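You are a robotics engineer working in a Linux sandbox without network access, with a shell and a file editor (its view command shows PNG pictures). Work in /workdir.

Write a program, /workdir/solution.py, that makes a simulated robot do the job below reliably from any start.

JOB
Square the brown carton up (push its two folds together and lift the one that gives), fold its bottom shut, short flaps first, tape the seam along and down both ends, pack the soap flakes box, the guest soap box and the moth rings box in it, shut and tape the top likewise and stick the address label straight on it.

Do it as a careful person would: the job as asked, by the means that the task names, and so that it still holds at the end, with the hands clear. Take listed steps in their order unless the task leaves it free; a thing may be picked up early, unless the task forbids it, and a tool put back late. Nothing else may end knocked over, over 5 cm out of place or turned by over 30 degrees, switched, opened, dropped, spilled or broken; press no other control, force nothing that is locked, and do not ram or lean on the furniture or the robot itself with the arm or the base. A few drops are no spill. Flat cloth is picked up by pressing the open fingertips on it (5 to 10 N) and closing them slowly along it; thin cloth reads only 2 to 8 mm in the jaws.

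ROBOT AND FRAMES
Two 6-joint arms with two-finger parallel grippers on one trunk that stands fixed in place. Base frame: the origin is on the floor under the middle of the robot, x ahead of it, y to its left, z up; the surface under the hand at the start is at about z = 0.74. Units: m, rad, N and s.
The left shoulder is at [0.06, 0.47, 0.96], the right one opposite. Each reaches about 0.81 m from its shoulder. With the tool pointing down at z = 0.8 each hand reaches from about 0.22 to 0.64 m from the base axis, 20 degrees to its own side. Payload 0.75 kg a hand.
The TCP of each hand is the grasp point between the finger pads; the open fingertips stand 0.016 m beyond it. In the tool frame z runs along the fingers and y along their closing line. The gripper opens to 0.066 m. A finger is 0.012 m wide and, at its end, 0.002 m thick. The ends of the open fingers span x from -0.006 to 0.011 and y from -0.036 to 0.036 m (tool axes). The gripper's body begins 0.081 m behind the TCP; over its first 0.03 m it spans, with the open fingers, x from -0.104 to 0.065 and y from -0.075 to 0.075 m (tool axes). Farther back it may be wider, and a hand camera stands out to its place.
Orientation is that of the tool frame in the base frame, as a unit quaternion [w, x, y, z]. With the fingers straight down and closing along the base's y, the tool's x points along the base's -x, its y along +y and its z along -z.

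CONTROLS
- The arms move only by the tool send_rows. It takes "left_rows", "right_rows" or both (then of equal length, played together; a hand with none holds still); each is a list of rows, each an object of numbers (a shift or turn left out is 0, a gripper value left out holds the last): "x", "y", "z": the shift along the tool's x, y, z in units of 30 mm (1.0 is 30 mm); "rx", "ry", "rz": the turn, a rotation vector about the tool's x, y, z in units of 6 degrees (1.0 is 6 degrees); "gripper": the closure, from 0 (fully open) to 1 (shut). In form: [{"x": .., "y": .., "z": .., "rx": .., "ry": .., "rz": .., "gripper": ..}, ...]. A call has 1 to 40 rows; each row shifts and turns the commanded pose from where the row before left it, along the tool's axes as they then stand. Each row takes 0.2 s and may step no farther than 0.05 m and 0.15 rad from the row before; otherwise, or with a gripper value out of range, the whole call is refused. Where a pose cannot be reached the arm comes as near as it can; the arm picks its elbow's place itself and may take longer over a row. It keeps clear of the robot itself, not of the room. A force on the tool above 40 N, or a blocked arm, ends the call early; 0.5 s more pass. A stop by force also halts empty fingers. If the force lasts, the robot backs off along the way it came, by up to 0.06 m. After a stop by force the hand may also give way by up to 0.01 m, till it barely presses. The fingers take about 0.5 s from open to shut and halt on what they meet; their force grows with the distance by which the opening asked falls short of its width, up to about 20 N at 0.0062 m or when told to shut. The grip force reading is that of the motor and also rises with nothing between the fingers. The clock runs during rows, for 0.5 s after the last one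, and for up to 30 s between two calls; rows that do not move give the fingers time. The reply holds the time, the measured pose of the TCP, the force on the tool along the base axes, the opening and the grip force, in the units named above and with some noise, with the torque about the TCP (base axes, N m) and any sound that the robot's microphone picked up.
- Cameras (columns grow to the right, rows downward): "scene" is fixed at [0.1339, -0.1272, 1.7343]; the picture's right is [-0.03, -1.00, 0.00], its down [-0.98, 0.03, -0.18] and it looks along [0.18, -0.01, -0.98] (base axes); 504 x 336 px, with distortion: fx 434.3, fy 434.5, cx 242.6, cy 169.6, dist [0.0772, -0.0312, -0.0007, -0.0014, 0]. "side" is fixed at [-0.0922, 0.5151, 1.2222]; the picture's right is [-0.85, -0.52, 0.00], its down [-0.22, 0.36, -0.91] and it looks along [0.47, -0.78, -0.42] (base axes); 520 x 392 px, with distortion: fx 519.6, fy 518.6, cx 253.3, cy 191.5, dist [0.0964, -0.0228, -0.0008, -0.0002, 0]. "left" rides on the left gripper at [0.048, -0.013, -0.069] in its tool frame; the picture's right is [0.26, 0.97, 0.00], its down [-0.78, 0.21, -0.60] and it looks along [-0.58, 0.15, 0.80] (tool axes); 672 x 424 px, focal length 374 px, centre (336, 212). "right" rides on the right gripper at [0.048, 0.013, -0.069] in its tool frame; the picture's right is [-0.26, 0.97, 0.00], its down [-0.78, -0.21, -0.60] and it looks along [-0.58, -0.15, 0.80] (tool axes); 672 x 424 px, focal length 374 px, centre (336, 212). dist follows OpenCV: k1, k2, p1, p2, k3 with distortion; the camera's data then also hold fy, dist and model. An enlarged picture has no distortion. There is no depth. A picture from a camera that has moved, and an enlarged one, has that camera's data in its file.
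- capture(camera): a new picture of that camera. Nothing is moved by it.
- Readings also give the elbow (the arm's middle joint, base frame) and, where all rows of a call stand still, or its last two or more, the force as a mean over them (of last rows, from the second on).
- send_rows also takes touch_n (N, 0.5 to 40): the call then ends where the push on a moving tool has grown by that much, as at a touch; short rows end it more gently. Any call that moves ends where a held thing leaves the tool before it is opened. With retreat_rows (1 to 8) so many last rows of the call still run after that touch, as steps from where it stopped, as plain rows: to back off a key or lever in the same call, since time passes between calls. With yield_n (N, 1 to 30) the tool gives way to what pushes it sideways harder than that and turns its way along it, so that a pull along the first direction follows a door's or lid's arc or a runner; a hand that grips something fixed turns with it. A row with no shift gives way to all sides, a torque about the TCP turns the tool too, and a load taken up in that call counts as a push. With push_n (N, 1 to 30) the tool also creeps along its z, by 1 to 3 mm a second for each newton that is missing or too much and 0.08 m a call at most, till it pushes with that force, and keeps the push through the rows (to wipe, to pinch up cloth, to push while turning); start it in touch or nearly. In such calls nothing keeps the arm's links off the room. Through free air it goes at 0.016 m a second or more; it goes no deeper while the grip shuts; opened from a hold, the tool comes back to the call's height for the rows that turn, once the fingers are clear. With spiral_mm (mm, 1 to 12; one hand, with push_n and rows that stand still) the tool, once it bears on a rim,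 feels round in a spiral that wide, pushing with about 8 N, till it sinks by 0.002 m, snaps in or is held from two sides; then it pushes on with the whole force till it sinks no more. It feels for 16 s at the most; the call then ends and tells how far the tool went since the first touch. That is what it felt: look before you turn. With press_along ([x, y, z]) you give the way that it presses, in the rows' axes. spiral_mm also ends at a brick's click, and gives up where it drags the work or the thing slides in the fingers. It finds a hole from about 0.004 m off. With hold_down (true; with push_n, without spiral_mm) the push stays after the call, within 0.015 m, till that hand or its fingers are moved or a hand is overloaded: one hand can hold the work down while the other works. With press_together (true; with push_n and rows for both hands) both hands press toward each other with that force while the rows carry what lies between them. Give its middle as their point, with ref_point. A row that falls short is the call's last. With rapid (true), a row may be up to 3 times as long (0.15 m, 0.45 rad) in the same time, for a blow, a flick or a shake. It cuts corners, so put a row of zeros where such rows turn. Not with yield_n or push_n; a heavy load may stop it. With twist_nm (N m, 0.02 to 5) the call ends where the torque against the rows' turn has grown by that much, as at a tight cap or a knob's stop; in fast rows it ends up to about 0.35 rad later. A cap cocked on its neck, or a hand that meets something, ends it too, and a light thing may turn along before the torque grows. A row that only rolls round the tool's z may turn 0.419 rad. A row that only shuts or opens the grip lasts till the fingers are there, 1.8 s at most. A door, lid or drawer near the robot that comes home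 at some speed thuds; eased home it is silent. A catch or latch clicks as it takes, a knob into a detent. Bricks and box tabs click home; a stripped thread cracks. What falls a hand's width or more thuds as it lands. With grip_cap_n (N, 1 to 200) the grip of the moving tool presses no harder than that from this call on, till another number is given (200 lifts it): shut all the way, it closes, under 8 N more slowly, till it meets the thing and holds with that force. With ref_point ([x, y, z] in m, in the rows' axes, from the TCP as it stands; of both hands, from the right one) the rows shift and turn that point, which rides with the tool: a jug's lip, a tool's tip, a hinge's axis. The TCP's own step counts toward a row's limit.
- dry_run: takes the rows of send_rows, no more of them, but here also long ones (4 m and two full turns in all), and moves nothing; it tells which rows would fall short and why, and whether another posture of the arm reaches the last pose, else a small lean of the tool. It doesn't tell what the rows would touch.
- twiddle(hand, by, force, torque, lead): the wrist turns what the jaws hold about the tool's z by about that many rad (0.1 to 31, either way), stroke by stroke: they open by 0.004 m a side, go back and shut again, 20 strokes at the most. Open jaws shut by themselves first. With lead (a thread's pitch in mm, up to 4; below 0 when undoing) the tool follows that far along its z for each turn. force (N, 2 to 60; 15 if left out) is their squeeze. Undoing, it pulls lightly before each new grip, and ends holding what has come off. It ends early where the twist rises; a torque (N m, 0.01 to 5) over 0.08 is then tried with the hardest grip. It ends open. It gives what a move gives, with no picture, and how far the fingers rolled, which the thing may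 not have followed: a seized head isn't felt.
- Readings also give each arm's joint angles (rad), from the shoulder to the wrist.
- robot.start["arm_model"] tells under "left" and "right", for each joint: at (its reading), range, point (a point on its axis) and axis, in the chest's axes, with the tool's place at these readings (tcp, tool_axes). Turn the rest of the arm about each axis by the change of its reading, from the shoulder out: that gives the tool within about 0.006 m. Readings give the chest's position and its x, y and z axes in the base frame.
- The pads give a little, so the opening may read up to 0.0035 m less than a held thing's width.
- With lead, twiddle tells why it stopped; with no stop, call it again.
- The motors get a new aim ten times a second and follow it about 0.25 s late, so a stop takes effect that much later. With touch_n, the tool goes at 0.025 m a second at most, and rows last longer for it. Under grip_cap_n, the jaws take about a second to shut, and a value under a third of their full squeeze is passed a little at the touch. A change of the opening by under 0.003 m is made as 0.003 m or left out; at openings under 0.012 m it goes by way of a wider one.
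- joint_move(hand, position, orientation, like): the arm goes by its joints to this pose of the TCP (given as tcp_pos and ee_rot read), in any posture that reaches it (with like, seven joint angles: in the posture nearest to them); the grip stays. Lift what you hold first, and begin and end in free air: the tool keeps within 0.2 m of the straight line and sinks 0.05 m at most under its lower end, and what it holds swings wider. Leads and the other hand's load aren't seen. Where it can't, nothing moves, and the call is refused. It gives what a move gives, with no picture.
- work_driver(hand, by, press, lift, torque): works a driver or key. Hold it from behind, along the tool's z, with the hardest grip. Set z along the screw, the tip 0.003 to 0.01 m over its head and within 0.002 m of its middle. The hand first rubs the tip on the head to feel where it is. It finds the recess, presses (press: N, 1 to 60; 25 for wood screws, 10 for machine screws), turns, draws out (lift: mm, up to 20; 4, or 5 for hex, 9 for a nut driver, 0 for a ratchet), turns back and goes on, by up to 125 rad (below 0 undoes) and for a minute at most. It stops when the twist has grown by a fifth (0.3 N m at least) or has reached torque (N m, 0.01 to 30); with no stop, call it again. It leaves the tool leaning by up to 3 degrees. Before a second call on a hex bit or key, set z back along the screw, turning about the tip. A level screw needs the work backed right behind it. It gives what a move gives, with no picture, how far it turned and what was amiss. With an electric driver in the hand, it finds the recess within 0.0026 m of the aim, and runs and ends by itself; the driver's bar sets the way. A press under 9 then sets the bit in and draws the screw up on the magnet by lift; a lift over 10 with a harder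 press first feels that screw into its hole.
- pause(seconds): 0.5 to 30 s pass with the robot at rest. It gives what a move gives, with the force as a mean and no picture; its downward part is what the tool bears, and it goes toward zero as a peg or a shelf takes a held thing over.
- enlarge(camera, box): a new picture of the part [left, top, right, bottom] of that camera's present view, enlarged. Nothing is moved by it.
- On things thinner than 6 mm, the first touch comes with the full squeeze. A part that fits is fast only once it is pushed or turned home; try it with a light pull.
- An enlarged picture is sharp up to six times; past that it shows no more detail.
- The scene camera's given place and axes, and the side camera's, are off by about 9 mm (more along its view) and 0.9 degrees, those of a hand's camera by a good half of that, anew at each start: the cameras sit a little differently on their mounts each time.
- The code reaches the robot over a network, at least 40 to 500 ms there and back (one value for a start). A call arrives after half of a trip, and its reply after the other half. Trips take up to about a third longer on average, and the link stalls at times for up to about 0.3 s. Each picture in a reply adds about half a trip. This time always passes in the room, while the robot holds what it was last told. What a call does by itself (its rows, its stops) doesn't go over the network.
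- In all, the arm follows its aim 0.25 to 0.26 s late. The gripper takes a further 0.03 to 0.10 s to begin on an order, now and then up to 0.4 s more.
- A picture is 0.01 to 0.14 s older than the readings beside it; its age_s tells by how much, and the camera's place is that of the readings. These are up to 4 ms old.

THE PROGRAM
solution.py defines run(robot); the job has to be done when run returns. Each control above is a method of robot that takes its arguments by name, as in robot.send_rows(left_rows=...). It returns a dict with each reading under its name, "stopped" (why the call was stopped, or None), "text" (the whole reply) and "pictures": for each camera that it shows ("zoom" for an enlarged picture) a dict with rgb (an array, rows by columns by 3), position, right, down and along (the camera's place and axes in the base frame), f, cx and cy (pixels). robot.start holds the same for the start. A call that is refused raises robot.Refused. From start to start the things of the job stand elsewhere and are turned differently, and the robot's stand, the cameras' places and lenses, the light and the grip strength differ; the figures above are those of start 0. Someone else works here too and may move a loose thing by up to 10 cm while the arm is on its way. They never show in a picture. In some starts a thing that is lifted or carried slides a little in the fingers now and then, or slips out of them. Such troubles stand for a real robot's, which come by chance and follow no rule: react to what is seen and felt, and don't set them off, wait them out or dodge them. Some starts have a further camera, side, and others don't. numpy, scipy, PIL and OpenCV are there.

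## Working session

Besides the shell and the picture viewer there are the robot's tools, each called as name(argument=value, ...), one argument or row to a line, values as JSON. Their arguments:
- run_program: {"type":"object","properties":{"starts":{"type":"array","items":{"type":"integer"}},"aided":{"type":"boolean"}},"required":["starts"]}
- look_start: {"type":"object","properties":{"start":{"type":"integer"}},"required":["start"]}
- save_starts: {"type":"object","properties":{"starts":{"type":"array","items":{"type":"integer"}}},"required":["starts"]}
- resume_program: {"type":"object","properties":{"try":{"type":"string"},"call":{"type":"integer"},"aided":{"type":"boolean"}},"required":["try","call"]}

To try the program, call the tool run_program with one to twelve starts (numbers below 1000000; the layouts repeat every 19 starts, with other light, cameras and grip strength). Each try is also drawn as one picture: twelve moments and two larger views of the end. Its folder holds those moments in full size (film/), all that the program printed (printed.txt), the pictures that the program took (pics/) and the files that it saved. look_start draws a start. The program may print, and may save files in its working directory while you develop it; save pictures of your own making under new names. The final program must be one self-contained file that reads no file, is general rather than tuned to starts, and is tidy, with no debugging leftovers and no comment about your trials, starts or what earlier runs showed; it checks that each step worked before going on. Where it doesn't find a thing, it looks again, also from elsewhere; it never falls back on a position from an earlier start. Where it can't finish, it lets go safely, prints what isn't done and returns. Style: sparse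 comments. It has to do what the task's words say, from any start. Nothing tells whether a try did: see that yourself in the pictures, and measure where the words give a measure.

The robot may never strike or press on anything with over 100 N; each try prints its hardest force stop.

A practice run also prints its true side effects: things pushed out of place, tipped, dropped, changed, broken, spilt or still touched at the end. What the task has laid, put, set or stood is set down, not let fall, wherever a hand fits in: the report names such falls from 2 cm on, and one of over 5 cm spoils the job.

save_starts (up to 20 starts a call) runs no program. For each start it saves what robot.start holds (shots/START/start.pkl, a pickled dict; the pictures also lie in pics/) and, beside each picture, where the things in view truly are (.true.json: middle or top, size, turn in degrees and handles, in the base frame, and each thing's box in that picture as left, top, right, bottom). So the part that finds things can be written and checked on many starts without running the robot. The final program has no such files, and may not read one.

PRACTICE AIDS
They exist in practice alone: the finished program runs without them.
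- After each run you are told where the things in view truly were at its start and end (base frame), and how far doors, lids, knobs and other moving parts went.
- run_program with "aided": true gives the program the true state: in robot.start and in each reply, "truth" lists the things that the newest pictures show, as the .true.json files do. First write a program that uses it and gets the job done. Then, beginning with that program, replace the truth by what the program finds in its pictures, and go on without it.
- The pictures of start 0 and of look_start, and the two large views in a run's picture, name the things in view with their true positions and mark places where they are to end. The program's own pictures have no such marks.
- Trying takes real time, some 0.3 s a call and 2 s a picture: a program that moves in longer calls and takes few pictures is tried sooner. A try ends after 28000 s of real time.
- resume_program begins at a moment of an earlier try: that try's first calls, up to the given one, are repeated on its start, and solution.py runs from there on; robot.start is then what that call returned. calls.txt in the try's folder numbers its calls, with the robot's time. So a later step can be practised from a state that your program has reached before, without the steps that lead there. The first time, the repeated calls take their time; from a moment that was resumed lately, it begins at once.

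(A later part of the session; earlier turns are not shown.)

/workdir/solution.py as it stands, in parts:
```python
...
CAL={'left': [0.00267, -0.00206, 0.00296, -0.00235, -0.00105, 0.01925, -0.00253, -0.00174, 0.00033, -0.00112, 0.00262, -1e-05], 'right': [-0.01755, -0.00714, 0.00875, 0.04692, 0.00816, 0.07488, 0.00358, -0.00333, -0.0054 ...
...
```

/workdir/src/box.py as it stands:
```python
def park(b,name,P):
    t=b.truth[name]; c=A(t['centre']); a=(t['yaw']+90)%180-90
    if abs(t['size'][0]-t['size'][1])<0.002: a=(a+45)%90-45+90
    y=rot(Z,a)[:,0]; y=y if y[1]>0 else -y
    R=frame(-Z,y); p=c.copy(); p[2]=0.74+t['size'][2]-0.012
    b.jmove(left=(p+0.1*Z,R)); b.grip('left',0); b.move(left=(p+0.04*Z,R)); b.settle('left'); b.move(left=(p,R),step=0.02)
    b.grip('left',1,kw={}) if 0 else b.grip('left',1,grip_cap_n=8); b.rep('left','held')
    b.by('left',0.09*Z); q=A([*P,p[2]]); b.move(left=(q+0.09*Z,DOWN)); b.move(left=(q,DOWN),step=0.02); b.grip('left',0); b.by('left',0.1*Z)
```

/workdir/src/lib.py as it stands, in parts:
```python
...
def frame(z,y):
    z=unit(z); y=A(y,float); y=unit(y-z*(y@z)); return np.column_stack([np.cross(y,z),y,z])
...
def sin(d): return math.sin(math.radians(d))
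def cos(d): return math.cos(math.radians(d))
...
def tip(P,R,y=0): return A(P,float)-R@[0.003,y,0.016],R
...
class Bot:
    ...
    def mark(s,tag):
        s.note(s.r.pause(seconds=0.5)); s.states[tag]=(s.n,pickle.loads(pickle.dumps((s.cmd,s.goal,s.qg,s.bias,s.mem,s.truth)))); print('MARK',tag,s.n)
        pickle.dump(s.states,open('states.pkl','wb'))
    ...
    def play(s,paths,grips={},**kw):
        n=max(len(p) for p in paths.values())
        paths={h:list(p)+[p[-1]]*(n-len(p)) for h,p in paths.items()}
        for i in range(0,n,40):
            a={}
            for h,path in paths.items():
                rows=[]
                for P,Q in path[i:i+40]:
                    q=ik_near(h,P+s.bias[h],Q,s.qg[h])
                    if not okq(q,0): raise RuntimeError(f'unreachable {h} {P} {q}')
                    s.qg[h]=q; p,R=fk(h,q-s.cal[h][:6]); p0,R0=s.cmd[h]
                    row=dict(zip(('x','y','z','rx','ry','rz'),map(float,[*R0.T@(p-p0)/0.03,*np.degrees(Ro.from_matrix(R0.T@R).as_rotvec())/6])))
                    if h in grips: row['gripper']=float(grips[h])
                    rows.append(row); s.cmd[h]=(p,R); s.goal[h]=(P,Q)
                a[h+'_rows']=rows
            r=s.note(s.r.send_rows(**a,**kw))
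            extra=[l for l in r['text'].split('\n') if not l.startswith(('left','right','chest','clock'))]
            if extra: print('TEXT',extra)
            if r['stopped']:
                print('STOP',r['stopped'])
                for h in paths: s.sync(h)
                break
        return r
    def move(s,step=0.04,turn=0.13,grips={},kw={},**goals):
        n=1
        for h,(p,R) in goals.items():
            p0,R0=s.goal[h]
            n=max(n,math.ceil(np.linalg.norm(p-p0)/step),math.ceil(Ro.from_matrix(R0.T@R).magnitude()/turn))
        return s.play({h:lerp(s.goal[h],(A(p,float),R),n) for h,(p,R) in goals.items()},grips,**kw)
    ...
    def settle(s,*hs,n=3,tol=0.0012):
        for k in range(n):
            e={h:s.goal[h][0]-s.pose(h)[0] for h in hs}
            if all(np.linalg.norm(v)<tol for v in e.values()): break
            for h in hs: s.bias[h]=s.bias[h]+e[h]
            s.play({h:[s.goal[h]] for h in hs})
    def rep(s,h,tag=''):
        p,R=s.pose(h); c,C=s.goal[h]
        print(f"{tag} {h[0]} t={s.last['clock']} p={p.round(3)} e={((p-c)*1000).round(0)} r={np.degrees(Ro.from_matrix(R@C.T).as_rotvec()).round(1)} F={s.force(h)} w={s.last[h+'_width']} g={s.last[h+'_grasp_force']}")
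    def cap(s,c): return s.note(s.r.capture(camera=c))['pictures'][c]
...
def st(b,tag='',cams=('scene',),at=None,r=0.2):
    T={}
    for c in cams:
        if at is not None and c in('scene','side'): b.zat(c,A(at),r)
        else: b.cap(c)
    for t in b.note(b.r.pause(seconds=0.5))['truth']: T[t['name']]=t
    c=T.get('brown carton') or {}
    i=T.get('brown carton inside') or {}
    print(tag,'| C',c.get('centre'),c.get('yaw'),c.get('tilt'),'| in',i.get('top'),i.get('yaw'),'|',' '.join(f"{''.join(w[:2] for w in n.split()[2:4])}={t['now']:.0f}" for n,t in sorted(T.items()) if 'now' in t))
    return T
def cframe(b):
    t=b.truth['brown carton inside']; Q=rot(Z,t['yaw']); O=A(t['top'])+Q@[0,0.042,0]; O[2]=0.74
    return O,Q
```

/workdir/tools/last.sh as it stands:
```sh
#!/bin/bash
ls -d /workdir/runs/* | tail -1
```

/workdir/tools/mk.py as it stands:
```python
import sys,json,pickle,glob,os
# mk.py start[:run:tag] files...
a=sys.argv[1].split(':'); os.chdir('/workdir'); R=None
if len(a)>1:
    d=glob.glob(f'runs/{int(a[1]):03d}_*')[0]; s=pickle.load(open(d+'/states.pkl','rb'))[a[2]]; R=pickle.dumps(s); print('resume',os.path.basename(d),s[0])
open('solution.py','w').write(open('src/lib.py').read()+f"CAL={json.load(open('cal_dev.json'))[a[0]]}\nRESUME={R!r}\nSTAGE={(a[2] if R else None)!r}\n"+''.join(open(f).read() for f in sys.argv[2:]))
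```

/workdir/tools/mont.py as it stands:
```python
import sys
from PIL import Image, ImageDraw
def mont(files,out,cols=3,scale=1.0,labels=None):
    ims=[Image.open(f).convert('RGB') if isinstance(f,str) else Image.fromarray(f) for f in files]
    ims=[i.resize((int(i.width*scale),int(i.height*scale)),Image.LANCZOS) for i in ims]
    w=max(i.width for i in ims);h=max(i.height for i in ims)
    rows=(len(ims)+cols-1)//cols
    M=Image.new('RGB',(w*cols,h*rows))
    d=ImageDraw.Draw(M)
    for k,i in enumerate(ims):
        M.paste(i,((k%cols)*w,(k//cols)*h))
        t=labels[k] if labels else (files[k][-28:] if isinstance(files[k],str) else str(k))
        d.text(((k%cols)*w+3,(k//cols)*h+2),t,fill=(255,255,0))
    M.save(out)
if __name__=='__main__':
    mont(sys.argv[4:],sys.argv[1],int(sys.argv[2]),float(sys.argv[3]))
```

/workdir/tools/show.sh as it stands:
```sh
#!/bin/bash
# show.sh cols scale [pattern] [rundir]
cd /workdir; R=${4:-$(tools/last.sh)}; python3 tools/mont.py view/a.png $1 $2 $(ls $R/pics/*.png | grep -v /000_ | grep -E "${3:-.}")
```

run_program(
  starts=[6],
  aided=true,
)

```text
start 6: the program ran to its end; ended at 100 s after 81 calls; force stops 2, the hardest at 43 N; side effects: none; picture: runs/013_start6/film.png
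truly, at the start (base frame, m): brown carton middle [0.375, -0.055, 0.742], turned -94.0 degrees; soap flakes box middle [0.381, 0.119, 0.77], turned -148.0 degrees; brown carton inside top [0.333, -0.052, 0.818], turned -94.0 degrees; guest soap box middle [0.365, 0.24, 0.76], turned 172.0 degrees; moth rings box middle [0.243, 0.165, 0.771], turned -102.0 degrees; address label middle [0.513, 0.165, 0.815], turned -86.0 degrees; brown carton left wall middle [0.377, -0.025, 0.748], turned to 2.0 degrees (shut 90.0, open 0.0); brown carton left bottom flap middle [0.295, -0.02, 0.748], turned to 0.0 degrees (shut 90.0, open 0.0); brown carton front bottom flap middle [0.289, -0.05, 0.742], turned to 0.0 degrees (shut 90.0, open 0.0); brown carton back wall middle [0.366, -0.205, 0.751], turned to 178.0 degrees (shut 90.0, open 0.0); brown carton left top flap middle [0.46, -0.031, 0.748], turned to 0.0 degrees (shut 90.0, open 0.0); brown carton back bottom flap middle [0.279, -0.199, 0.751], turned to 0.0 degrees (shut 90.0, open 0.0); brown carton front top flap middle [0.462, -0.061, 0.742], turned to 0.0 degrees (shut 90.0, open 0.0); brown carton right wall middle [0.364, -0.235, 0.744], turned to 2.0 degrees (shut 90.0, open 0.0); brown carton back top flap middle [0.452, -0.211, 0.751], turned to 0.0 degrees (shut 90.0, open 0.0); brown carton right bottom flap middle [0.281, -0.229, 0.744], turned to -0.0 degrees (shut 90.0, open 0.0)
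truly, at the end (base frame, m): brown carton middle [0.384, -0.043, 0.742], turned -94.0 degrees; soap flakes box middle [0.36, 0.419, 0.77], turned -90.0 degrees; brown carton inside top [0.342, -0.04, 0.819], turned -94.0 degrees; guest soap box middle [0.362, 0.519, 0.76], turned 90.0 degrees; moth rings box middle [0.281, 0.448, 0.771], turned -90.0 degrees; address label middle [0.513, 0.165, 0.815], turned -86.0 degrees; brown carton left wall middle [0.386, -0.013, 0.748], turned to 2.0 degrees (shut 90.0, open 0.0); brown carton left top flap middle [0.469, -0.019, 0.748], turned to 0.3 degrees (shut 90.0, open 0.0); brown carton left bottom flap middle [0.304, -0.007, 0.748], turned to 0.3 degrees (shut 90.0, open 0.0); brown carton front top flap middle [0.47, -0.049, 0.742], turned to -0.0 degrees (shut 90.0, open 0.0); brown carton front bottom flap middle [0.298, -0.037, 0.742], turned to -0.0 degrees (shut 90.0, open 0.0); label feeder middle [0.538, 0.167, 0.777], turned -86.0 degrees; brown carton right wall middle [0.371, -0.223, 0.744], turned to 2.0 degrees (shut 90.0, open 0.0); brown carton back wall middle [0.373, -0.192, 0.751], turned to 178.0 degrees (shut 90.0, open 0.0); brown carton right bottom flap middle [0.289, -0.216, 0.744], turned to -0.0 degrees (shut 90.0, open 0.0); brown carton back bottom flap middle [0.287, -0.186, 0.751], turned to 0.4 degrees (shut 90.0, open 0.0)
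truly, parts that move: brown carton left wall turns from 90 (shut) to 0 (open) degrees: 2 at the start, 2 to 2.1 on the way, 2 at the end; brown carton left bottom flap turns from 90 (shut) to 0 (open) degrees: 0 at the start, 0 to 0.3 on the way, 0.3 at the end; brown carton front bottom flap turns from 90 (shut) to 0 (open) degrees: 0 at the start, 0 to 0 on the way, -0 at the end; brown carton back wall turns from 90 (shut) to 0 (open) degrees: 178 at the start, 177.9 to 178 on the way, 178 at the end; brown carton left top flap turns from 90 (shut) to 0 (open) degrees: 0 at the start, 0 to 0.3 on the way, 0.3 at the end; brown carton back bottom flap turns from 90 (shut) to 0 (open) degrees: 0 at the start, 0 to 0.4 on the way, 0.4 at the end; brown carton front top flap turns from 90 (shut) to 0 (open) degrees: 0 at the start, 0 to 0 on the way, -0 at the end; brown carton right wall turns from 90 (shut) to 0 (open) degrees: 2 at the start, 2 to 2.1 on the way, 2 at the end
, the hardest at 43 N']
 l t=78.5 p=[0.395 0.072 0.756] e=[ 7.  9. -1.] r=[0.3 0.1 0.6] F=[ 0.6 13.2  8.8] w=0.0 g=23.5
 r t=78.5 p=[ 0.366 -0.263  0.838] e=[  0. -28. -16.] r=[-2.9  1.4 -0.5] F=[ -4.3 -28.9  -0.7] w=0.066 g=0.2
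th40 | C [0.383, -0.041, 0.761] -94.0 11 | in [0.342, -0.023, 0.837] -94.0 | babo=0 bato=0 bawa=178 frto=0 lebo=0 leto=0 lewa=2 ribo=-0 rito=-0 riwa=2
TEXT ['stops so far: 2, the hardest at 43 N', 'stopped in row 6 (left hand): the force on the tool passed its limit at 40 N (the readings are from after the stop); the commanded pose is now the measured one']
STOP stopped in row 6 (left hand): the force on the tool passed its limit at 40 N (the readings are from after the stop); the commanded pose is now the measured one
 l t=82.1 p=[0.395 0.074 0.755] e=[ 7. 12. -2.] r=[0.6 0.2 0.5] F=[-2.5  1.3  0.6] w=0.0 g=23.2
 r t=82.1 p=[ 0.378 -0.223  0.876] e=[0. 0. 0.] r=[0. 0. 0.] F=[2.7 0.8 0.4] w=0.066 g=0.2
th60 | C [0.383, -0.038, 0.783] -92.0 23 | in [0.342, -0.006, 0.854] -92.0 | babo=0 bato=0 bawa=178 frto=-0 lebo=0 leto=0 lewa=2 ribo=-0 rito=-0 riwa=2
TEXT ['stops so far: 2, the hardest at 43 N']
 l t=85.2 p=[0.399 0.078 0.754] e=[10. 15. -2.] r=[ 1.  -0.   0.7] F=[-1.   4.6 -0.3] w=0.0 g=23.7
 r t=85.2 p=[ 0.37  -0.159  0.903] e=[-1. -8.  0.] r=[-0.3 -0.  -0.3] F=[ -6.5 -10.4   1.4] w=0.066 g=0.1
th80 | C [0.386, -0.02, 0.801] -95.0 35 | in [0.348, 0.027, 0.864] -95.0 | babo=0 bato=0 bawa=178 frto=-0 lebo=0 leto=0 lewa=2 ribo=-0 rito=-0 riwa=2
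TEXT ['stops so far: 2, the hardest at 43 N']
 l t=87.9 p=[0.404 0.083 0.754] e=[15. 21. -3.] r=[ 1.1 -0.5  0.9] F=[ 0.7 11.4  4.7] w=0.0 g=23.2
 r t=87.9 p=[ 0.382 -0.147  0.913] e=[  9. -20.   8.] r=[-0.5 -1.5 -0.4] F=[ -6.3 -26.5  15.8] w=0.066 g=0.4
th90 | C [0.393, -0.012, 0.804] -94.0 37 | in [0.354, 0.036, 0.866] -94.0 | babo=0 bato=0 bawa=178 frto=-0 lebo=0 leto=0 lewa=2 ribo=-0 rito=-0 riwa=2
MARK sq90 70
TEXT ['stops so far: 2, the hardest at 43 N']
back30 | C [0.389, -0.018, 0.799] -95.0 33 | in [0.35, 0.027, 0.863] -95.0 | babo=0 bato=0 bawa=178 frto=-0 lebo=0 leto=0 lewa=2 ribo=-0 rito=-0 riwa=2
TEXT ['stops so far: 2, the hardest at 43 N']
back80 | C [0.385, -0.027, 0.793] -94.0 30 | in [0.346, 0.014, 0.86] -94.0 | babo=0 bato=0 bawa=178 frto=-0 lebo=0 leto=0 lewa=2 ribo=-0 rito=-0 riwa=2
TEXT ['stops so far: 2, the hardest at 43 N']
back130 | C [0.384, -0.043, 0.742] -94.0 0 | in [0.342, -0.04, 0.819] -94.0 | babo=0 bawa=178 frbo=-0 frto=-0 lebo=0 leto=0 lewa=2 ribo=-0 riwa=2
```

```bash
cd /workdir && grep -v TEXT runs/013_start6/printed.txt | cut -c1-200; tools/show.sh 3 0.6 zoom
```

```text
held l t=11.0 p=[0.365 0.239 0.768] e=[ 0. -1.  0.] r=[-0.6 -0.3  0.1] F=[ 2.  -1.2  6.1] w=0.0449 g=9.0
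held l t=31.3 p=[0.38  0.117 0.787] e=[-1. -2. -1.] r=[-0.5 -0.4 -0.1] F=[-2.2  2.4  4.3] w=0.0494 g=5.5
held l t=49.8 p=[0.242 0.164 0.792] e=[-1. -1.  2.] r=[-0.6 -0.7 -0. ] F=[-0.8  2.8  4.6] w=0.047 g=6.9
MARK parked 41
 l t=68.3 p=[0.387 0.075 0.757] e=[-0.  1.  2.] r=[-0.2  0.1 -0.1] F=[-4.7  3.5  3.1] w=0.0 g=24.3
 r t=68.3 p=[ 0.359 -0.301  0.77 ] e=[-1.  0.  1.] r=[ 1.2 -0.8  0.1] F=[ 0.2 -1.3  5.4] w=0.066 g=0.0
STOP stopped in row 7 (right hand): the force on the tool passed its limit at 43 N (the readings are from after the stop); the commanded pose is now the measured one
 l t=70.2 p=[0.388 0.062 0.757] e=[0. 0. 0.] r=[0. 0. 0.] F=[ 1.8 -3.   0.8] w=0.0 g=24.0
 r t=70.2 p=[ 0.362 -0.296  0.77 ] e=[0. 0. 0.] r=[0. 0. 0.] F=[1.1 0.5 1.6] w=0.066 g=0.1
squeeze | C [0.375, -0.055, 0.742] -94.0 0 | in [0.333, -0.052, 0.818] -94.0 | babo=0 bato=0 bawa=178 frto=0 lebo=0 leto=0 lewa=2 ribo=-0 rito=-0 riwa=2
 l t=72.8 p=[0.391 0.066 0.757] e=[ 3.  3. -0.] r=[-0.   0.   0.4] F=[2.5 1.9 0.1] w=0.0 g=24.2
 r t=72.8 p=[ 0.357 -0.277  0.778] e=[ -6. -10. -10.] r=[-1.2  1.4 -0.3] F=[-2.  -4.9 -5.2] w=0.066 g=0.0
th10 | C [0.378, -0.048, 0.744] -95.0 1 | in [0.336, -0.043, 0.821] -95.0 | babo=0 bato=0 bawa=178 frto=0 lebo=0 leto=0 lewa=2 ribo=-0 rito=-0 riwa=2
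 l t=75.3 p=[0.392 0.068 0.756] e=[ 4.  5. -1.] r=[0.1 0.  0.4] F=[2.4 4.3 2.9] w=0.0 g=24.0
 r t=75.3 p=[ 0.358 -0.274  0.799] e=[ -5. -13. -12.] r=[-1.4  1.6 -0.4] F=[ -2.9 -10.2  -4.5] w=0.066 g=0.3
th20 | C [0.379, -0.046, 0.75] -95.0 5 | in [0.337, -0.037, 0.826] -95.0 | babo=0 bato=0 bawa=178 frto=0 lebo=0 leto=0 lewa=2 ribo=-0 rito=-0 riwa=2
 l t=78.5 p=[0.395 0.072 0.756] e=[ 7.  9. -1.] r=[0.3 0.1 0.6] F=[ 0.6 13.2  8.8] w=0.0 g=23.5
 r t=78.5 p=[ 0.366 -0.263  0.838] e=[  0. -28. -16.] r=[-2.9  1.4 -0.5] F=[ -4.3 -28.9  -0.7] w=0.066 g=0.2
th40 | C [0.383, -0.041, 0.761] -94.0 11 | in [0.342, -0.023, 0.837] -94.0 | babo=0 bato=0 bawa=178 frto=0 lebo=0 leto=0 lewa=2 ribo=-0 rito=-0 riwa=2
STOP stopped in row 6 (left hand): the force on the tool passed its limit at 40 N (the readings are from after the stop); the commanded pose is now the measured one
 l t=82.1 p=[0.395 0.074 0.755] e=[ 7. 12. -2.] r=[0.6 0.2 0.5] F=[-2.5  1.3  0.6] w=0.0 g=23.2
 r t=82.1 p=[ 0.378 -0.223  0.876] e=[0. 0. 0.] r=[0. 0. 0.] F=[2.7 0.8 0.4] w=0.066 g=0.2
th60 | C [0.383, -0.038, 0.783] -92.0 23 | in [0.342, -0.006, 0.854] -92.0 | babo=0 bato=0 bawa=178 frto=-0 lebo=0 leto=0 lewa=2 ribo=-0 rito=-0 riwa=2
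 l t=85.2 p=[0.399 0.078 0.754] e=[10. 15. -2.] r=[ 1.  -0.   0.7] F=[-1.   4.6 -0.3] w=0.0 g=23.7
 r t=85.2 p=[ 0.37  -0.159  0.903] e=[-1. -8.  0.] r=[-0.3 -0.  -0.3] F=[ -6.5 -10.4   1.4] w=0.066 g=0.1
th80 | C [0.386, -0.02, 0.801] -95.0 35 | in [0.348, 0.027, 0.864] -95.0 | babo=0 bato=0 bawa=178 frto=-0 lebo=0 leto=0 lewa=2 ribo=-0 rito=-0 riwa=2
 l t=87.9 p=[0.404 0.083 0.754] e=[15. 21. -3.] r=[ 1.1 -0.5  0.9] F=[ 0.7 11.4  4.7] w=0.0 g=23.2
 r t=87.9 p=[ 0.382 -0.147  0.913] e=[  9. -20.   8.] r=[-0.5 -1.5 -0.4] F=[ -6.3 -26.5  15.8] w=0.066 g=0.4
th90 | C [0.393, -0.012, 0.804] -94.0 37 | in [0.354, 0.036, 0.866] -94.0 | babo=0 bato=0 bawa=178 frto=-0 lebo=0 leto=0 lewa=2 ribo=-0 rito=-0 riwa=2
MARK sq90 70
back30 | C [0.389, -0.018, 0.799] -95.0 33 | in [0.35, 0.027, 0.863] -95.0 | babo=0 bato=0 bawa=178 frto=-0 lebo=0 leto=0 lewa=2 ribo=-0 rito=-0 riwa=2
back80 | C [0.385, -0.027, 0.793] -94.0 30 | in [0.346, 0.014, 0.86] -94.0 | babo=0 bato=0 bawa=178 frto=-0 lebo=0 leto=0 lewa=2 ribo=-0 rito=-0 riwa=2
back130 | C [0.384, -0.043, 0.742] -94.0 0 | in [0.342, -0.04, 0.819] -94.0 | babo=0 bawa=178 frbo=-0 frto=-0 lebo=0 leto=0 lewa=2 ribo=-0 riwa=2
```

View /workdir/view/a.png

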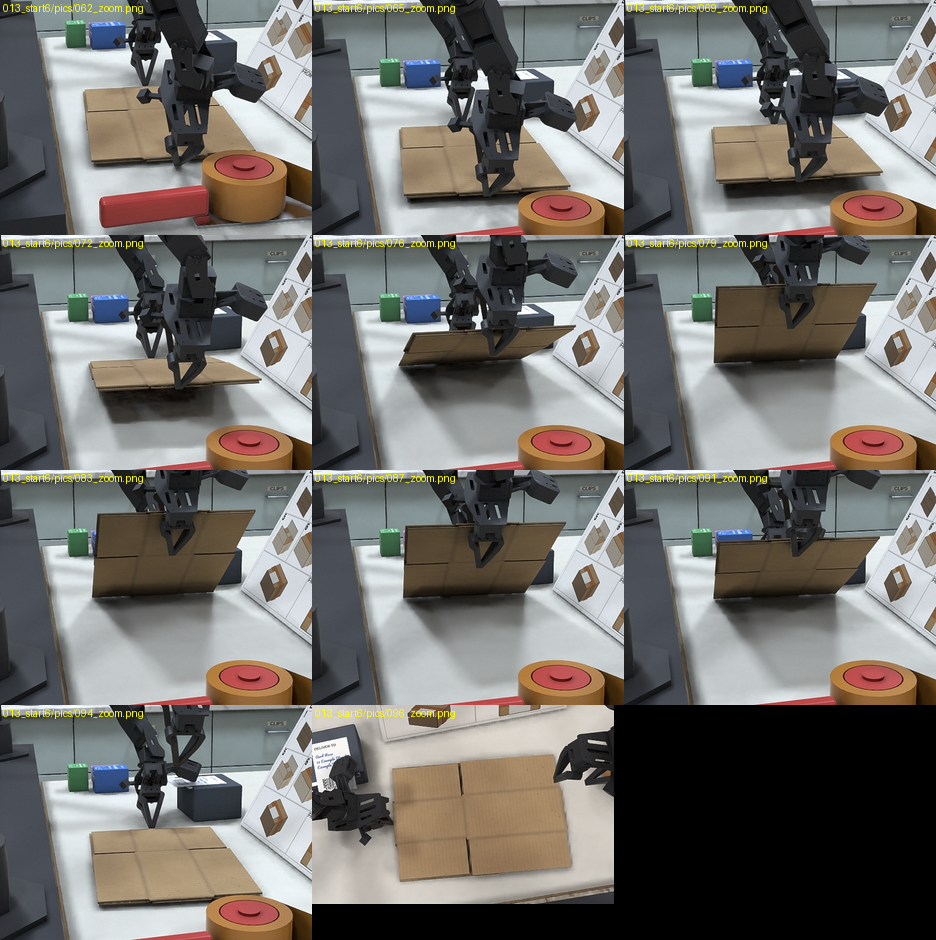

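```bash
cd /workdir && sed -i "s/            if extra: print('TEXT',extra)/            extra=[l for l in extra if not l.startswith(('stops so far','stopped in'))]\n            if extra: print('TEXT',extra)/" src/lib.py && sed -i "s/={t\['now'\]:.0f}/={t['now']:.1f}/" src/lib.py && cat > src/e3.py <<'EOF'
def run(robot):
    b=Bot(robot,CAL)
    for ll,lr,zr in ((23,23,0.004),(35,15,0.004),(35,38,0.009),(35,23,0.004)):
        b.cap('scene'); O,Q=cframe(b); ex,ey=Q[:,0],Q[:,1]
        RL=frame(-Z*cos(ll)+ex*sin(ll),-ex); RR=frame(-Z*cos(lr)-ex*sin(lr),-ex)
        def L(x,z): return tip(O+ex*x+Z*z,RL)
        def Rr(x,z): return tip(O+ex*x+Z*z,RR)
        b.move(left=L(-0.12,0.08),right=Rr(0.265,0.08),grips={'left':1,'right':1})
        b.move(left=L(-0.115,0.012),right=Rr(0.265,0.012),step=0.02); b.settle('left','right')
        b.move(left=L(-0.112,0.002),right=Rr(0.262,zr),step=0.01); b.settle('left','right',n=2); b.rep('left'); b.rep('right')
        print('VARIANT',ll,lr,zr)
        opened=False
        for sq,z in ((0.01,0),(0.02,0.003),(0.03,0.006),(0.04,0.01),(0.04,0.02),(0.04,0.04)):
            r=b.move(left=L(-0.107+sq*0.35,0.002),right=Rr(0.257-sq*0.65,zr+z),step=0.004); b.rep('left'); b.rep('right')
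            T=st(b,f'sq{sq} z{z}',('side',),O+ex*0.1,0.15)
            if r['stopped']: break
            if b.truth['brown carton right wall']['now']>6: opened=True; break
        if opened: b.mark('opened'); break
        b.move(left=L(-0.125,0.004),right=Rr(0.275,0.01),step=0.01); b.move(left=L(-0.125,0.08),right=Rr(0.275,0.08))
EOF
python3 tools/mk.py 6:13:parked src/box.py src/e3.py
```

```text
resume 013_start6 41
```

resume_program(
  try="013_start6",
  call=41,
  aided=true,
)

```text
start 6: the program ran to its end; ended at 166 s after 115 calls; force stops 0; side effects: none; picture: runs/014_start6/film.png
truly, at the start (base frame, m): brown carton middle [0.375, -0.055, 0.742], turned -94.0 degrees; soap flakes box middle [0.381, 0.119, 0.77], turned -148.0 degrees; brown carton inside top [0.333, -0.052, 0.818], turned -94.0 degrees; guest soap box middle [0.365, 0.24, 0.76], turned 172.0 degrees; moth rings box middle [0.243, 0.165, 0.771], turned -102.0 degrees; address label middle [0.513, 0.165, 0.815], turned -86.0 degrees; brown carton left wall middle [0.377, -0.025, 0.748], turned to 2.0 degrees (shut 90.0, open 0.0); brown carton left bottom flap middle [0.295, -0.02, 0.748], turned to 0.0 degrees (shut 90.0, open 0.0); brown carton front bottom flap middle [0.289, -0.05, 0.742], turned to 0.0 degrees (shut 90.0, open 0.0); brown carton back wall middle [0.366, -0.205, 0.751], turned to 178.0 degrees (shut 90.0, open 0.0); brown carton left top flap middle [0.46, -0.031, 0.748], turned to 0.0 degrees (shut 90.0, open 0.0); brown carton back bottom flap middle [0.279, -0.199, 0.751], turned to 0.0 degrees (shut 90.0, open 0.0); brown carton front top flap middle [0.462, -0.061, 0.742], turned to 0.0 degrees (shut 90.0, open 0.0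); brown carton right wall middle [0.364, -0.235, 0.744], turned to 2.0 degrees (shut 90.0, open 0.0); brown carton back top flap middle [0.452, -0.211, 0.751], turned to 0.0 degrees (shut 90.0, open 0.0); brown carton right bottom flap middle [0.281, -0.229, 0.744], turned to -0.0 degrees (shut 90.0, open 0.0)
truly, at the end (base frame, m): brown carton middle [0.357, 0.015, 0.785], turned -108.0 degrees; soap flakes box middle [0.36, 0.419, 0.77], turned -90.0 degrees; brown carton inside top [0.314, 0.014, 0.861], turned -108.0 degrees; guest soap box middle [0.362, 0.519, 0.76], turned 90.0 degrees; moth rings box middle [0.281, 0.448, 0.771], turned -90.0 degrees; address label middle [0.513, 0.165, 0.815], turned -86.0 degrees; brown carton left wall middle [0.366, 0.042, 0.797], turned to 2.0 degrees (shut 90.0, open 0.0); brown carton left top flap middle [0.445, 0.017, 0.795], turned to 0.0 degrees (shut 90.0, open 0.0); brown carton left bottom flap middle [0.288, 0.067, 0.798], turned to -0.0 degrees (shut 90.0, open 0.0); brown carton front top flap middle [0.44, -0.011, 0.783], turned to 0.2 degrees (shut 90.0, open 0.0); brown carton front bottom flap middle [0.275, 0.041, 0.787], turned to 0.2 degrees (shut 90.0, open 0.0); brown carton right wall middle [0.303, -0.154, 0.755], turned to 2.0 degrees (shut 90.0, open 0.0); brown carton right top flap middle [0.382, -0.179, 0.753], turned to 0.1 degrees (shut 90.0, open 0.0); label feeder middle [0.538, 0.167, 0.777], turned -86.0 degrees; brown carton back wall middle [0.312, -0.127, 0.766], turned to 178.0 degrees (shut 90.0, open 0.0); brown carton back top flap middle [0.394, -0.153, 0.765], turned to 0.3 degrees (shut 90.0, open 0.0)
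truly, parts that move: brown carton left wall turns from 90 (shut) to 0 (open) degrees: 2 at the start, 2 to 2.1 on the way, 2 at the end; brown carton left bottom flap turns from 90 (shut) to 0 (open) degrees: 0 at the start, -0.4 to 0.1 on the way, -0 at the end; brown carton front bottom flap turns from 90 (shut) to 0 (open) degrees: 0 at the start, 0 to 0.6 on the way, 0.2 at the end; brown carton back wall turns from 90 (shut) to 0 (open) degrees: 178 at the start, 178 to 178 on the way, 178 at the end; brown carton left top flap turns from 90 (shut) to 0 (open) degrees: 0 at the start, 0 to 0.2 on the way, 0 at the end; brown carton back bottom flap turns from 90 (shut) to 0 (open) degrees: 0 at the start, 0 to 0.5 on the way, 0.4 at the end; brown carton front top flap turns from 90 (shut) to 0 (open) degrees: 0 at the start, 0 to 0.3 on the way, 0.2 at the end; brown carton right wall turns from 90 (shut) to 0 (open) degrees: 2 at the start, 2 to 2 on the way, 2 at the end
.  1.] r=[-0.3 -0.3 -0.5] F=[-0.6  0.7  2.5] w=0.0 g=23.7
 r t=147.9 p=[ 0.3   -0.268  0.758] e=[-0.  0. -1.] r=[ 0.8  0.  -0.2] F=[-4.9 -2.5  1.8] w=0.0 g=24.9
VARIANT 35 23 0.004
 l t=149.2 p=[0.393 0.105 0.754] e=[ 1.  3. -1.] r=[-0.2 -0.  -0.3] F=[-5.3  6.7  6.3] w=0.0 g=23.7
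 r t=149.2 p=[ 0.303 -0.26   0.757] e=[ 0. -3. -2.] r=[ 0.6  0.2 -0.2] F=[-5.5 -7.6  3.9] w=0.0 g=24.8
sq0.01 z0 | C [0.363, -0.006, 0.742] -104.0 0 | in [0.322, 0.004, 0.819] -104.0 | babo=0.4 bato=0.4 bawa=178.0 frto=0.1 lebo=-0.0 leto=0.0 lewa=2.0 ribo=-0.0 rito=-0.0 riwa=2.0
 l t=151.5 p=[0.395 0.105 0.754] e=[ 4.  7. -1.] r=[-0.  -0.2  0.1] F=[-4.6 12.7  6.7] w=0.0 g=23.7
 r t=151.5 p=[ 0.303 -0.259  0.757] e=[-1. -8. -5.] r=[ 0.   0.7 -0.2] F=[ -6.8 -13.8   4. ] w=0.0 g=25.1
sq0.02 z0.003 | C [0.365, -0.005, 0.742] -104.0 0 | in [0.324, 0.005, 0.819] -104.0 | babo=0.4 bato=0.4 bawa=178.0 frto=0.1 lebo=-0.0 leto=0.0 lewa=2.0 ribo=-0.0 rito=-0.0 riwa=2.0
 l t=153.8 p=[0.398 0.106 0.754] e=[ 7. 11. -1.] r=[ 0.2 -0.2  0.3] F=[-5.5 18.  10.7] w=0.0 g=23.8
 r t=153.8 p=[ 0.304 -0.257  0.757] e=[ -2. -13.  -8.] r=[-0.5  0.9 -0. ] F=[ -9.9 -20.3   3.6] w=0.0 g=25.0
sq0.03 z0.006 | C [0.367, -0.004, 0.742] -104.0 0 | in [0.326, 0.006, 0.819] -104.0 | babo=0.4 bato=0.4 bawa=178.0 frto=0.1 lebo=-0.0 leto=0.0 lewa=2.0 ribo=-0.0 rito=-0.0 riwa=2.0
 l t=156.2 p=[0.4   0.107 0.754] e=[10. 16. -1.] r=[ 0.3 -0.4  0.8] F=[-3.5 22.5 12.2] w=0.0 g=23.8
 r t=156.2 p=[ 0.303 -0.255  0.757] e=[ -4. -17. -12.] r=[-1.1  1.1 -0.2] F=[-10.5 -25.8   3.2] w=0.0 g=24.3
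sq0.04 z0.01 | C [0.368, -0.002, 0.742] -105.0 0 | in [0.328, 0.008, 0.819] -105.0 | babo=0.4 bato=0.4 bawa=178.0 frto=0.1 lebo=-0.0 leto=0.0 lewa=2.0 ribo=-0.0 rito=0.0 riwa=2.0
 l t=158.7 p=[0.401 0.108 0.754] e=[12. 16. -1.] r=[ 0.5 -0.4  1. ] F=[-3.3 20.1  8.2] w=0.0 g=24.0
 r t=158.7 p=[ 0.301 -0.254  0.759] e=[ -7. -16. -20.] r=[-1.6  2.  -0.6] F=[ -5.4 -16.9  -2.9] w=0.0 g=24.9
sq0.04 z0.02 | C [0.368, -0.002, 0.743] -105.0 0 | in [0.328, 0.009, 0.82] -105.0 | babo=0.4 bato=0.4 bawa=178.0 frto=0.1 lebo=-0.0 leto=0.0 lewa=2.0 ribo=-0.0 rito=0.0 riwa=2.0
 l t=161.9 p=[0.402 0.107 0.754] e=[13. 16. -1.] r=[ 0.4 -0.5  1. ] F=[-2.9 21.1 10.6] w=0.0 g=23.9
 r t=161.9 p=[ 0.3   -0.252  0.781] e=[ -7. -14. -18.] r=[-1.4  2.4 -0.2] F=[ -5.5 -16.1  -3.6] w=0.0 g=24.2
sq0.04 z0.04 | C [0.368, -0.002, 0.749] -106.0 4 | in [0.33, 0.014, 0.826] -106.0 | babo=0.4 bato=0.4 bawa=178.0 frto=0.1 lebo=-0.0 leto=0.0 lewa=2.0 ribo=-0.0 rito=0.0 riwa=2.0
```

```bash
cd /workdir && grep -v TEXT runs/014_start6/printed.txt | sed -E 's/\| in .*babo/babo/; s/r=\[[^]]*\]//; s/w=.*//' | cut -c1-130; tools/show.sh 6 0.45 zoom
```

```text
 l t=69.8 p=[0.387 0.062 0.757] e=[ 0. -1.  0.]  F=[-6.7  6.2  2.9] 
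 r t=69.8 p=[ 0.358 -0.323  0.758] e=[-2. -1. -0.]  F=[-5.9 -2.3  1.8] 
VARIANT 23 23 0.004
 l t=71.0 p=[0.388 0.057 0.756] e=[ 3.  3. -1.]  F=[-7.4  9.6  3.8] 
 r t=71.0 p=[ 0.357 -0.314  0.758] e=[-3. -3. -0.]  F=[-6.4 -6.1  3.9] 
sq0.01 z0 | C [0.376, -0.054, 0.742] -94.0 0 babo=0.0 bato=0.0 bawa=178.0 frto=0.0 lebo=0.0 leto=0.0 lewa=2.0 ribo=-0.0 rito=-0.0 
 l t=73.5 p=[0.39  0.058 0.756] e=[ 4.  7. -1.]  F=[-7.6 15.4  5. ] 
 r t=73.5 p=[ 0.358 -0.314  0.758] e=[-2. -9. -4.]  F=[ -6.4 -15.3   5.9] 
sq0.02 z0.003 | C [0.377, -0.053, 0.742] -94.0 0 babo=0.0 bato=0.0 bawa=178.0 frto=0.0 lebo=0.0 leto=0.0 lewa=2.0 ribo=-0.0 rito=-
 l t=75.9 p=[0.392 0.058 0.756] e=[ 7. 11. -1.]  F=[-7.7 21.   9. ] 
 r t=75.9 p=[ 0.357 -0.312  0.758] e=[ -3. -14.  -7.]  F=[ -7.8 -20.6   7.8] 
sq0.03 z0.006 | C [0.379, -0.052, 0.742] -95.0 0 babo=0.0 bato=0.0 bawa=178.0 frto=0.0 lebo=0.0 leto=0.0 lewa=2.0 ribo=-0.0 rito=-
 l t=78.3 p=[0.396 0.059 0.755] e=[11. 15. -1.]  F=[-9.3 27.1 11.6] 
 r t=78.3 p=[ 0.358 -0.311  0.759] e=[ -3. -19. -10.]  F=[ -7.3 -25.2  -0.1] 
sq0.04 z0.01 | C [0.382, -0.051, 0.742] -95.0 0 babo=0.0 bato=0.0 bawa=178.0 frto=0.0 lebo=0.0 leto=0.0 lewa=2.0 ribo=-0.0 rito=-0
 l t=81.0 p=[0.397 0.06  0.755] e=[12. 16. -1.]  F=[-7.9 26.4 11.3] 
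 r t=81.0 p=[ 0.358 -0.31   0.763] e=[ -4. -18. -16.]  F=[ -1.5 -20.6  -0.2] 
sq0.04 z0.02 | C [0.382, -0.051, 0.743] -95.0 1 babo=0.0 bato=0.0 bawa=178.0 frto=0.0 lebo=0.0 leto=0.0 lewa=2.0 ribo=-0.0 rito=-0
 l t=84.2 p=[0.398 0.059 0.755] e=[13. 16. -1.]  F=[-6.  24.9 10. ] 
 r t=84.2 p=[ 0.358 -0.309  0.783] e=[ -3. -18. -16.]  F=[ -2.1 -20.   -5. ] 
sq0.04 z0.04 | C [0.382, -0.051, 0.749] -95.0 4 babo=0.0 bato=0.0 bawa=178.0 frto=0.0 lebo=0.0 leto=0.0 lewa=2.0 ribo=-0.0 rito=-0
 l t=94.8 p=[0.394 0.068 0.755] e=[ 0. -1. -0.]  F=[-4.6  5.   3.1] 
 r t=94.8 p=[ 0.364 -0.318  0.758] e=[-3. -1. -2.]  F=[-4.4 -1.8 -0.3] 
VARIANT 35 15 0.004
 l t=96.1 p=[0.395 0.063 0.754] e=[ 1.  3. -1.]  F=[-6.9 11.   5.2] 
 r t=96.1 p=[ 0.367 -0.311  0.76 ] e=[-1. -5.  0.]  F=[-7.5 -9.   3.9] 
sq0.01 z0 | C [0.385, -0.051, 0.742] -94.0 0 babo=0.1 bato=0.1 bawa=178.0 frbo=0.0 frto=0.0 lebo=0.1 leto=0.1 lewa=2.0 ribo=0.2 ri
 l t=98.5 p=[0.399 0.064 0.754] e=[ 5.  7. -1.]  F=[-7.6 16.3  9.2] 
 r t=98.5 p=[ 0.368 -0.31   0.76 ] e=[ -0. -10.  -3.]  F=[ -7.8 -14.9   1.9] 
sq0.02 z0.003 | C [0.388, -0.051, 0.742] -95.0 0 babo=0.1 bato=0.1 bawa=178.0 frto=0.0 lebo=0.1 leto=0.1 lewa=2.0 ribo=0.2 rito=0.
 l t=100.9 p=[0.401 0.063 0.754] e=[ 8. 10. -1.]  F=[-10.3  22.6  10.8] 
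 r t=100.9 p=[ 0.369 -0.309  0.761] e=[ -0. -16.  -5.]  F=[ -7.6 -21.    1.9] 
sq0.03 z0.006 | C [0.39, -0.05, 0.742] -95.0 0 babo=0.1 bato=0.1 bawa=178.0 frto=0.1 lebo=0.1 leto=0.1 lewa=2.0 ribo=0.2 rito=0.2 
 l t=103.2 p=[0.404 0.064 0.754] e=[11. 14. -1.]  F=[-12.1  29.9  15.5] 
 r t=103.2 p=[ 0.369 -0.308  0.761] e=[ -1. -21.  -8.]  F=[ -8.2 -27.5   0. ] 
sq0.04 z0.01 | C [0.392, -0.05, 0.742] -95.0 0 babo=0.1 bato=0.1 bawa=178.0 frto=0.1 lebo=0.1 leto=0.1 lewa=2.0 ribo=0.2 rito=0.2 
 l t=105.7 p=[0.405 0.064 0.754] e=[12. 14. -1.]  F=[-10.2  27.6  15.7] 
 r t=105.7 p=[ 0.365 -0.308  0.763] e=[ -5. -21. -17.]  F=[ -3.7 -22.8  -5.4] 
sq0.04 z0.02 | C [0.391, -0.05, 0.743] -96.0 1 babo=0.1 bato=0.1 bawa=178.0 frto=0.1 lebo=0.1 leto=0.1 lewa=2.0 ribo=0.2 rito=0.2 
 l t=108.9 p=[0.406 0.064 0.754] e=[13. 14. -1.]  F=[-8.3 27.1 14.1] 
 r t=108.9 p=[ 0.366 -0.306  0.785] e=[ -4. -20. -15.]  F=[ -2.9 -20.3  -4.5] 
sq0.04 z0.04 | C [0.392, -0.05, 0.749] -96.0 4 babo=0.1 bato=0.1 bawa=178.0 frto=0.1 lebo=0.1 leto=0.1 lewa=2.0 ribo=0.2 rito=0.2 
 l t=121.4 p=[0.397 0.074 0.761] e=[ 3. -3.  6.]  F=[-3.7  6.4 16.8] 
 r t=121.4 p=[ 0.338 -0.311  0.762] e=[-0.  1.  0.]  F=[-5.1 -1.3  4. ] 
VARIANT 35 38 0.009
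 l t=122.6 p=[0.398 0.07  0.761] e=[6. 1. 5.]  F=[-8.8 13.1 19.3] 
 r t=122.6 p=[ 0.34  -0.301  0.762] e=[-1. -1.  0.]  F=[-6.6 -6.7  5.6] 
sq0.01 z0 | C [0.367, -0.034, 0.742] -105.0 0 | in [0.326, -0.024, 0.818] -105.0 | bato=0.3 bawa=178.0 frbo=0.2 frto=0.2 lebo=-0.0
 l t=125.0 p=[0.399 0.07  0.76 ] e=[7. 4. 5.]  F=[-8.9 17.  20.9] 
 r t=125.0 p=[ 0.341 -0.301  0.76 ] e=[-1. -7. -5.]  F=[ -9.6 -16.6   9.1] 
sq0.02 z0.003 | C [0.367, -0.034, 0.742] -105.0 0 | in [0.327, -0.024, 0.818] -105.0 | bato=0.3 bawa=178.0 frbo=0.2 frto=0.2 lebo=
 l t=127.4 p=[0.4   0.068 0.761] e=[9. 6. 6.]  F=[-8.2 19.  21.3] 
 r t=127.4 p=[ 0.342 -0.3    0.76 ] e=[ -0. -13.  -7.]  F=[ -9.4 -26.2  13. ] 
sq0.03 z0.006 | C [0.368, -0.033, 0.742] -105.0 0 | in [0.328, -0.023, 0.818] -105.0 | bato=0.3 bawa=178.0 frbo=0.2 frto=0.2 lebo=
 l t=129.7 p=[0.403 0.067 0.761] e=[12.  8.  6.]  F=[-6.5 18.5 20.4] 
 r t=129.7 p=[ 0.343 -0.296  0.761] e=[  0. -16. -11.]  F=[ -5.5 -26.1   4.3] 
sq0.04 z0.01 | C [0.371, -0.03, 0.742] -105.0 0 | in [0.33, -0.019, 0.818] -105.0 | bato=0.3 bawa=178.0 frbo=0.2 frto=0.2 lebo=-0.
 l t=132.3 p=[0.404 0.066 0.761] e=[13.  7.  6.]  F=[-6.2 20.8 23.5] 
 r t=132.3 p=[ 0.342 -0.295  0.765] e=[ -1. -14. -16.]  F=[ -1.4 -18.4  -8. ] 
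sq0.04 z0.02 | C [0.371, -0.029, 0.743] -105.0 1 | in [0.33, -0.017, 0.82] -105.0 | bato=0.3 bawa=178.0 frbo=0.2 frto=0.2 lebo=-0.
 l t=135.5 p=[0.405 0.066 0.762] e=[14.  7.  7.]  F=[-6.6 23.3 26.8] 
 r t=135.5 p=[ 0.344 -0.294  0.785] e=[  1. -13. -16.]  F=[ -2.  -17.1  -6.2] 
sq0.04 z0.04 | C [0.372, -0.029, 0.749] -105.0 4 | in [0.332, -0.013, 0.826] -105.0 | bato=0.3 bawa=178.0 frbo=0.2 frto=0.2 lebo=-
 l t=147.9 p=[0.396 0.107 0.756] e=[ 2. -2.  1.]  F=[-0.6  0.7  2.5] 
 r t=147.9 p=[ 0.3   -0.268  0.758] e=[-0.  0. -1.]  F=[-4.9 -2.5  1.8] 
VARIANT 35 23 0.004
 l t=149.2 p=[0.393 0.105 0.754] e=[ 1.  3. -1.]  F=[-5.3  6.7  6.3] 
 r t=149.2 p=[ 0.303 -0.26   0.757] e=[ 0. -3. -2.]  F=[-5.5 -7.6  3.9] 
sq0.01 z0 | C [0.363, -0.006, 0.742] -104.0 0 babo=0.4 bato=0.4 bawa=178.0 frto=0.1 lebo=-0.0 leto=0.0 lewa=2.0 ribo=-0.0 rito=-0.
 l t=151.5 p=[0.395 0.105 0.754] e=[ 4.  7. -1.]  F=[-4.6 12.7  6.7] 
 r t=151.5 p=[ 0.303 -0.259  0.757] e=[-1. -8. -5.]  F=[ -6.8 -13.8   4. ] 
sq0.02 z0.003 | C [0.365, -0.005, 0.742] -104.0 0 babo=0.4 bato=0.4 bawa=178.0 frto=0.1 lebo=-0.0 leto=0.0 lewa=2.0 ribo=-0.0 rito
 l t=153.8 p=[0.398 0.106 0.754] e=[ 7. 11. -1.]  F=[-5.5 18.  10.7] 
 r t=153.8 p=[ 0.304 -0.257  0.757] e=[ -2. -13.  -8.]  F=[ -9.9 -20.3   3.6] 
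sq0.03 z0.006 | C [0.367, -0.004, 0.742] -104.0 0 babo=0.4 bato=0.4 bawa=178.0 frto=0.1 lebo=-0.0 leto=0.0 lewa=2.0 ribo=-0.0 rito
 l t=156.2 p=[0.4   0.107 0.754] e=[10. 16. -1.]  F=[-3.5 22.5 12.2] 
 r t=156.2 p=[ 0.303 -0.255  0.757] e=[ -4. -17. -12.]  F=[-10.5 -25.8   3.2] 
sq0.04 z0.01 | C [0.368, -0.002, 0.742] -105.0 0 babo=0.4 bato=0.4 bawa=178.0 frto=0.1 lebo=-0.0 leto=0.0 lewa=2.0 ribo=-0.0 rito=
 l t=158.7 p=[0.401 0.108 0.754] e=[12. 16. -1.]  F=[-3.3 20.1  8.2] 
 r t=158.7 p=[ 0.301 -0.254  0.759] e=[ -7. -16. -20.]  F=[ -5.4 -16.9  -2.9] 
sq0.04 z0.02 | C [0.368, -0.002, 0.743] -105.0 0 babo=0.4 bato=0.4 bawa=178.0 frto=0.1 lebo=-0.0 leto=0.0 lewa=2.0 ribo=-0.0 rito=
 l t=161.9 p=[0.402 0.107 0.754] e=[13. 16. -1.]  F=[-2.9 21.1 10.6] 
 r t=161.9 p=[ 0.3   -0.252  0.781] e=[ -7. -14. -18.]  F=[ -5.5 -16.1  -3.6] 
sq0.04 z0.04 | C [0.368, -0.002, 0.749] -106.0 4 babo=0.4 bato=0.4 bawa=178.0 frto=0.1 lebo=-0.0 leto=0.0 lewa=2.0 ribo=-0.0 rito=
```

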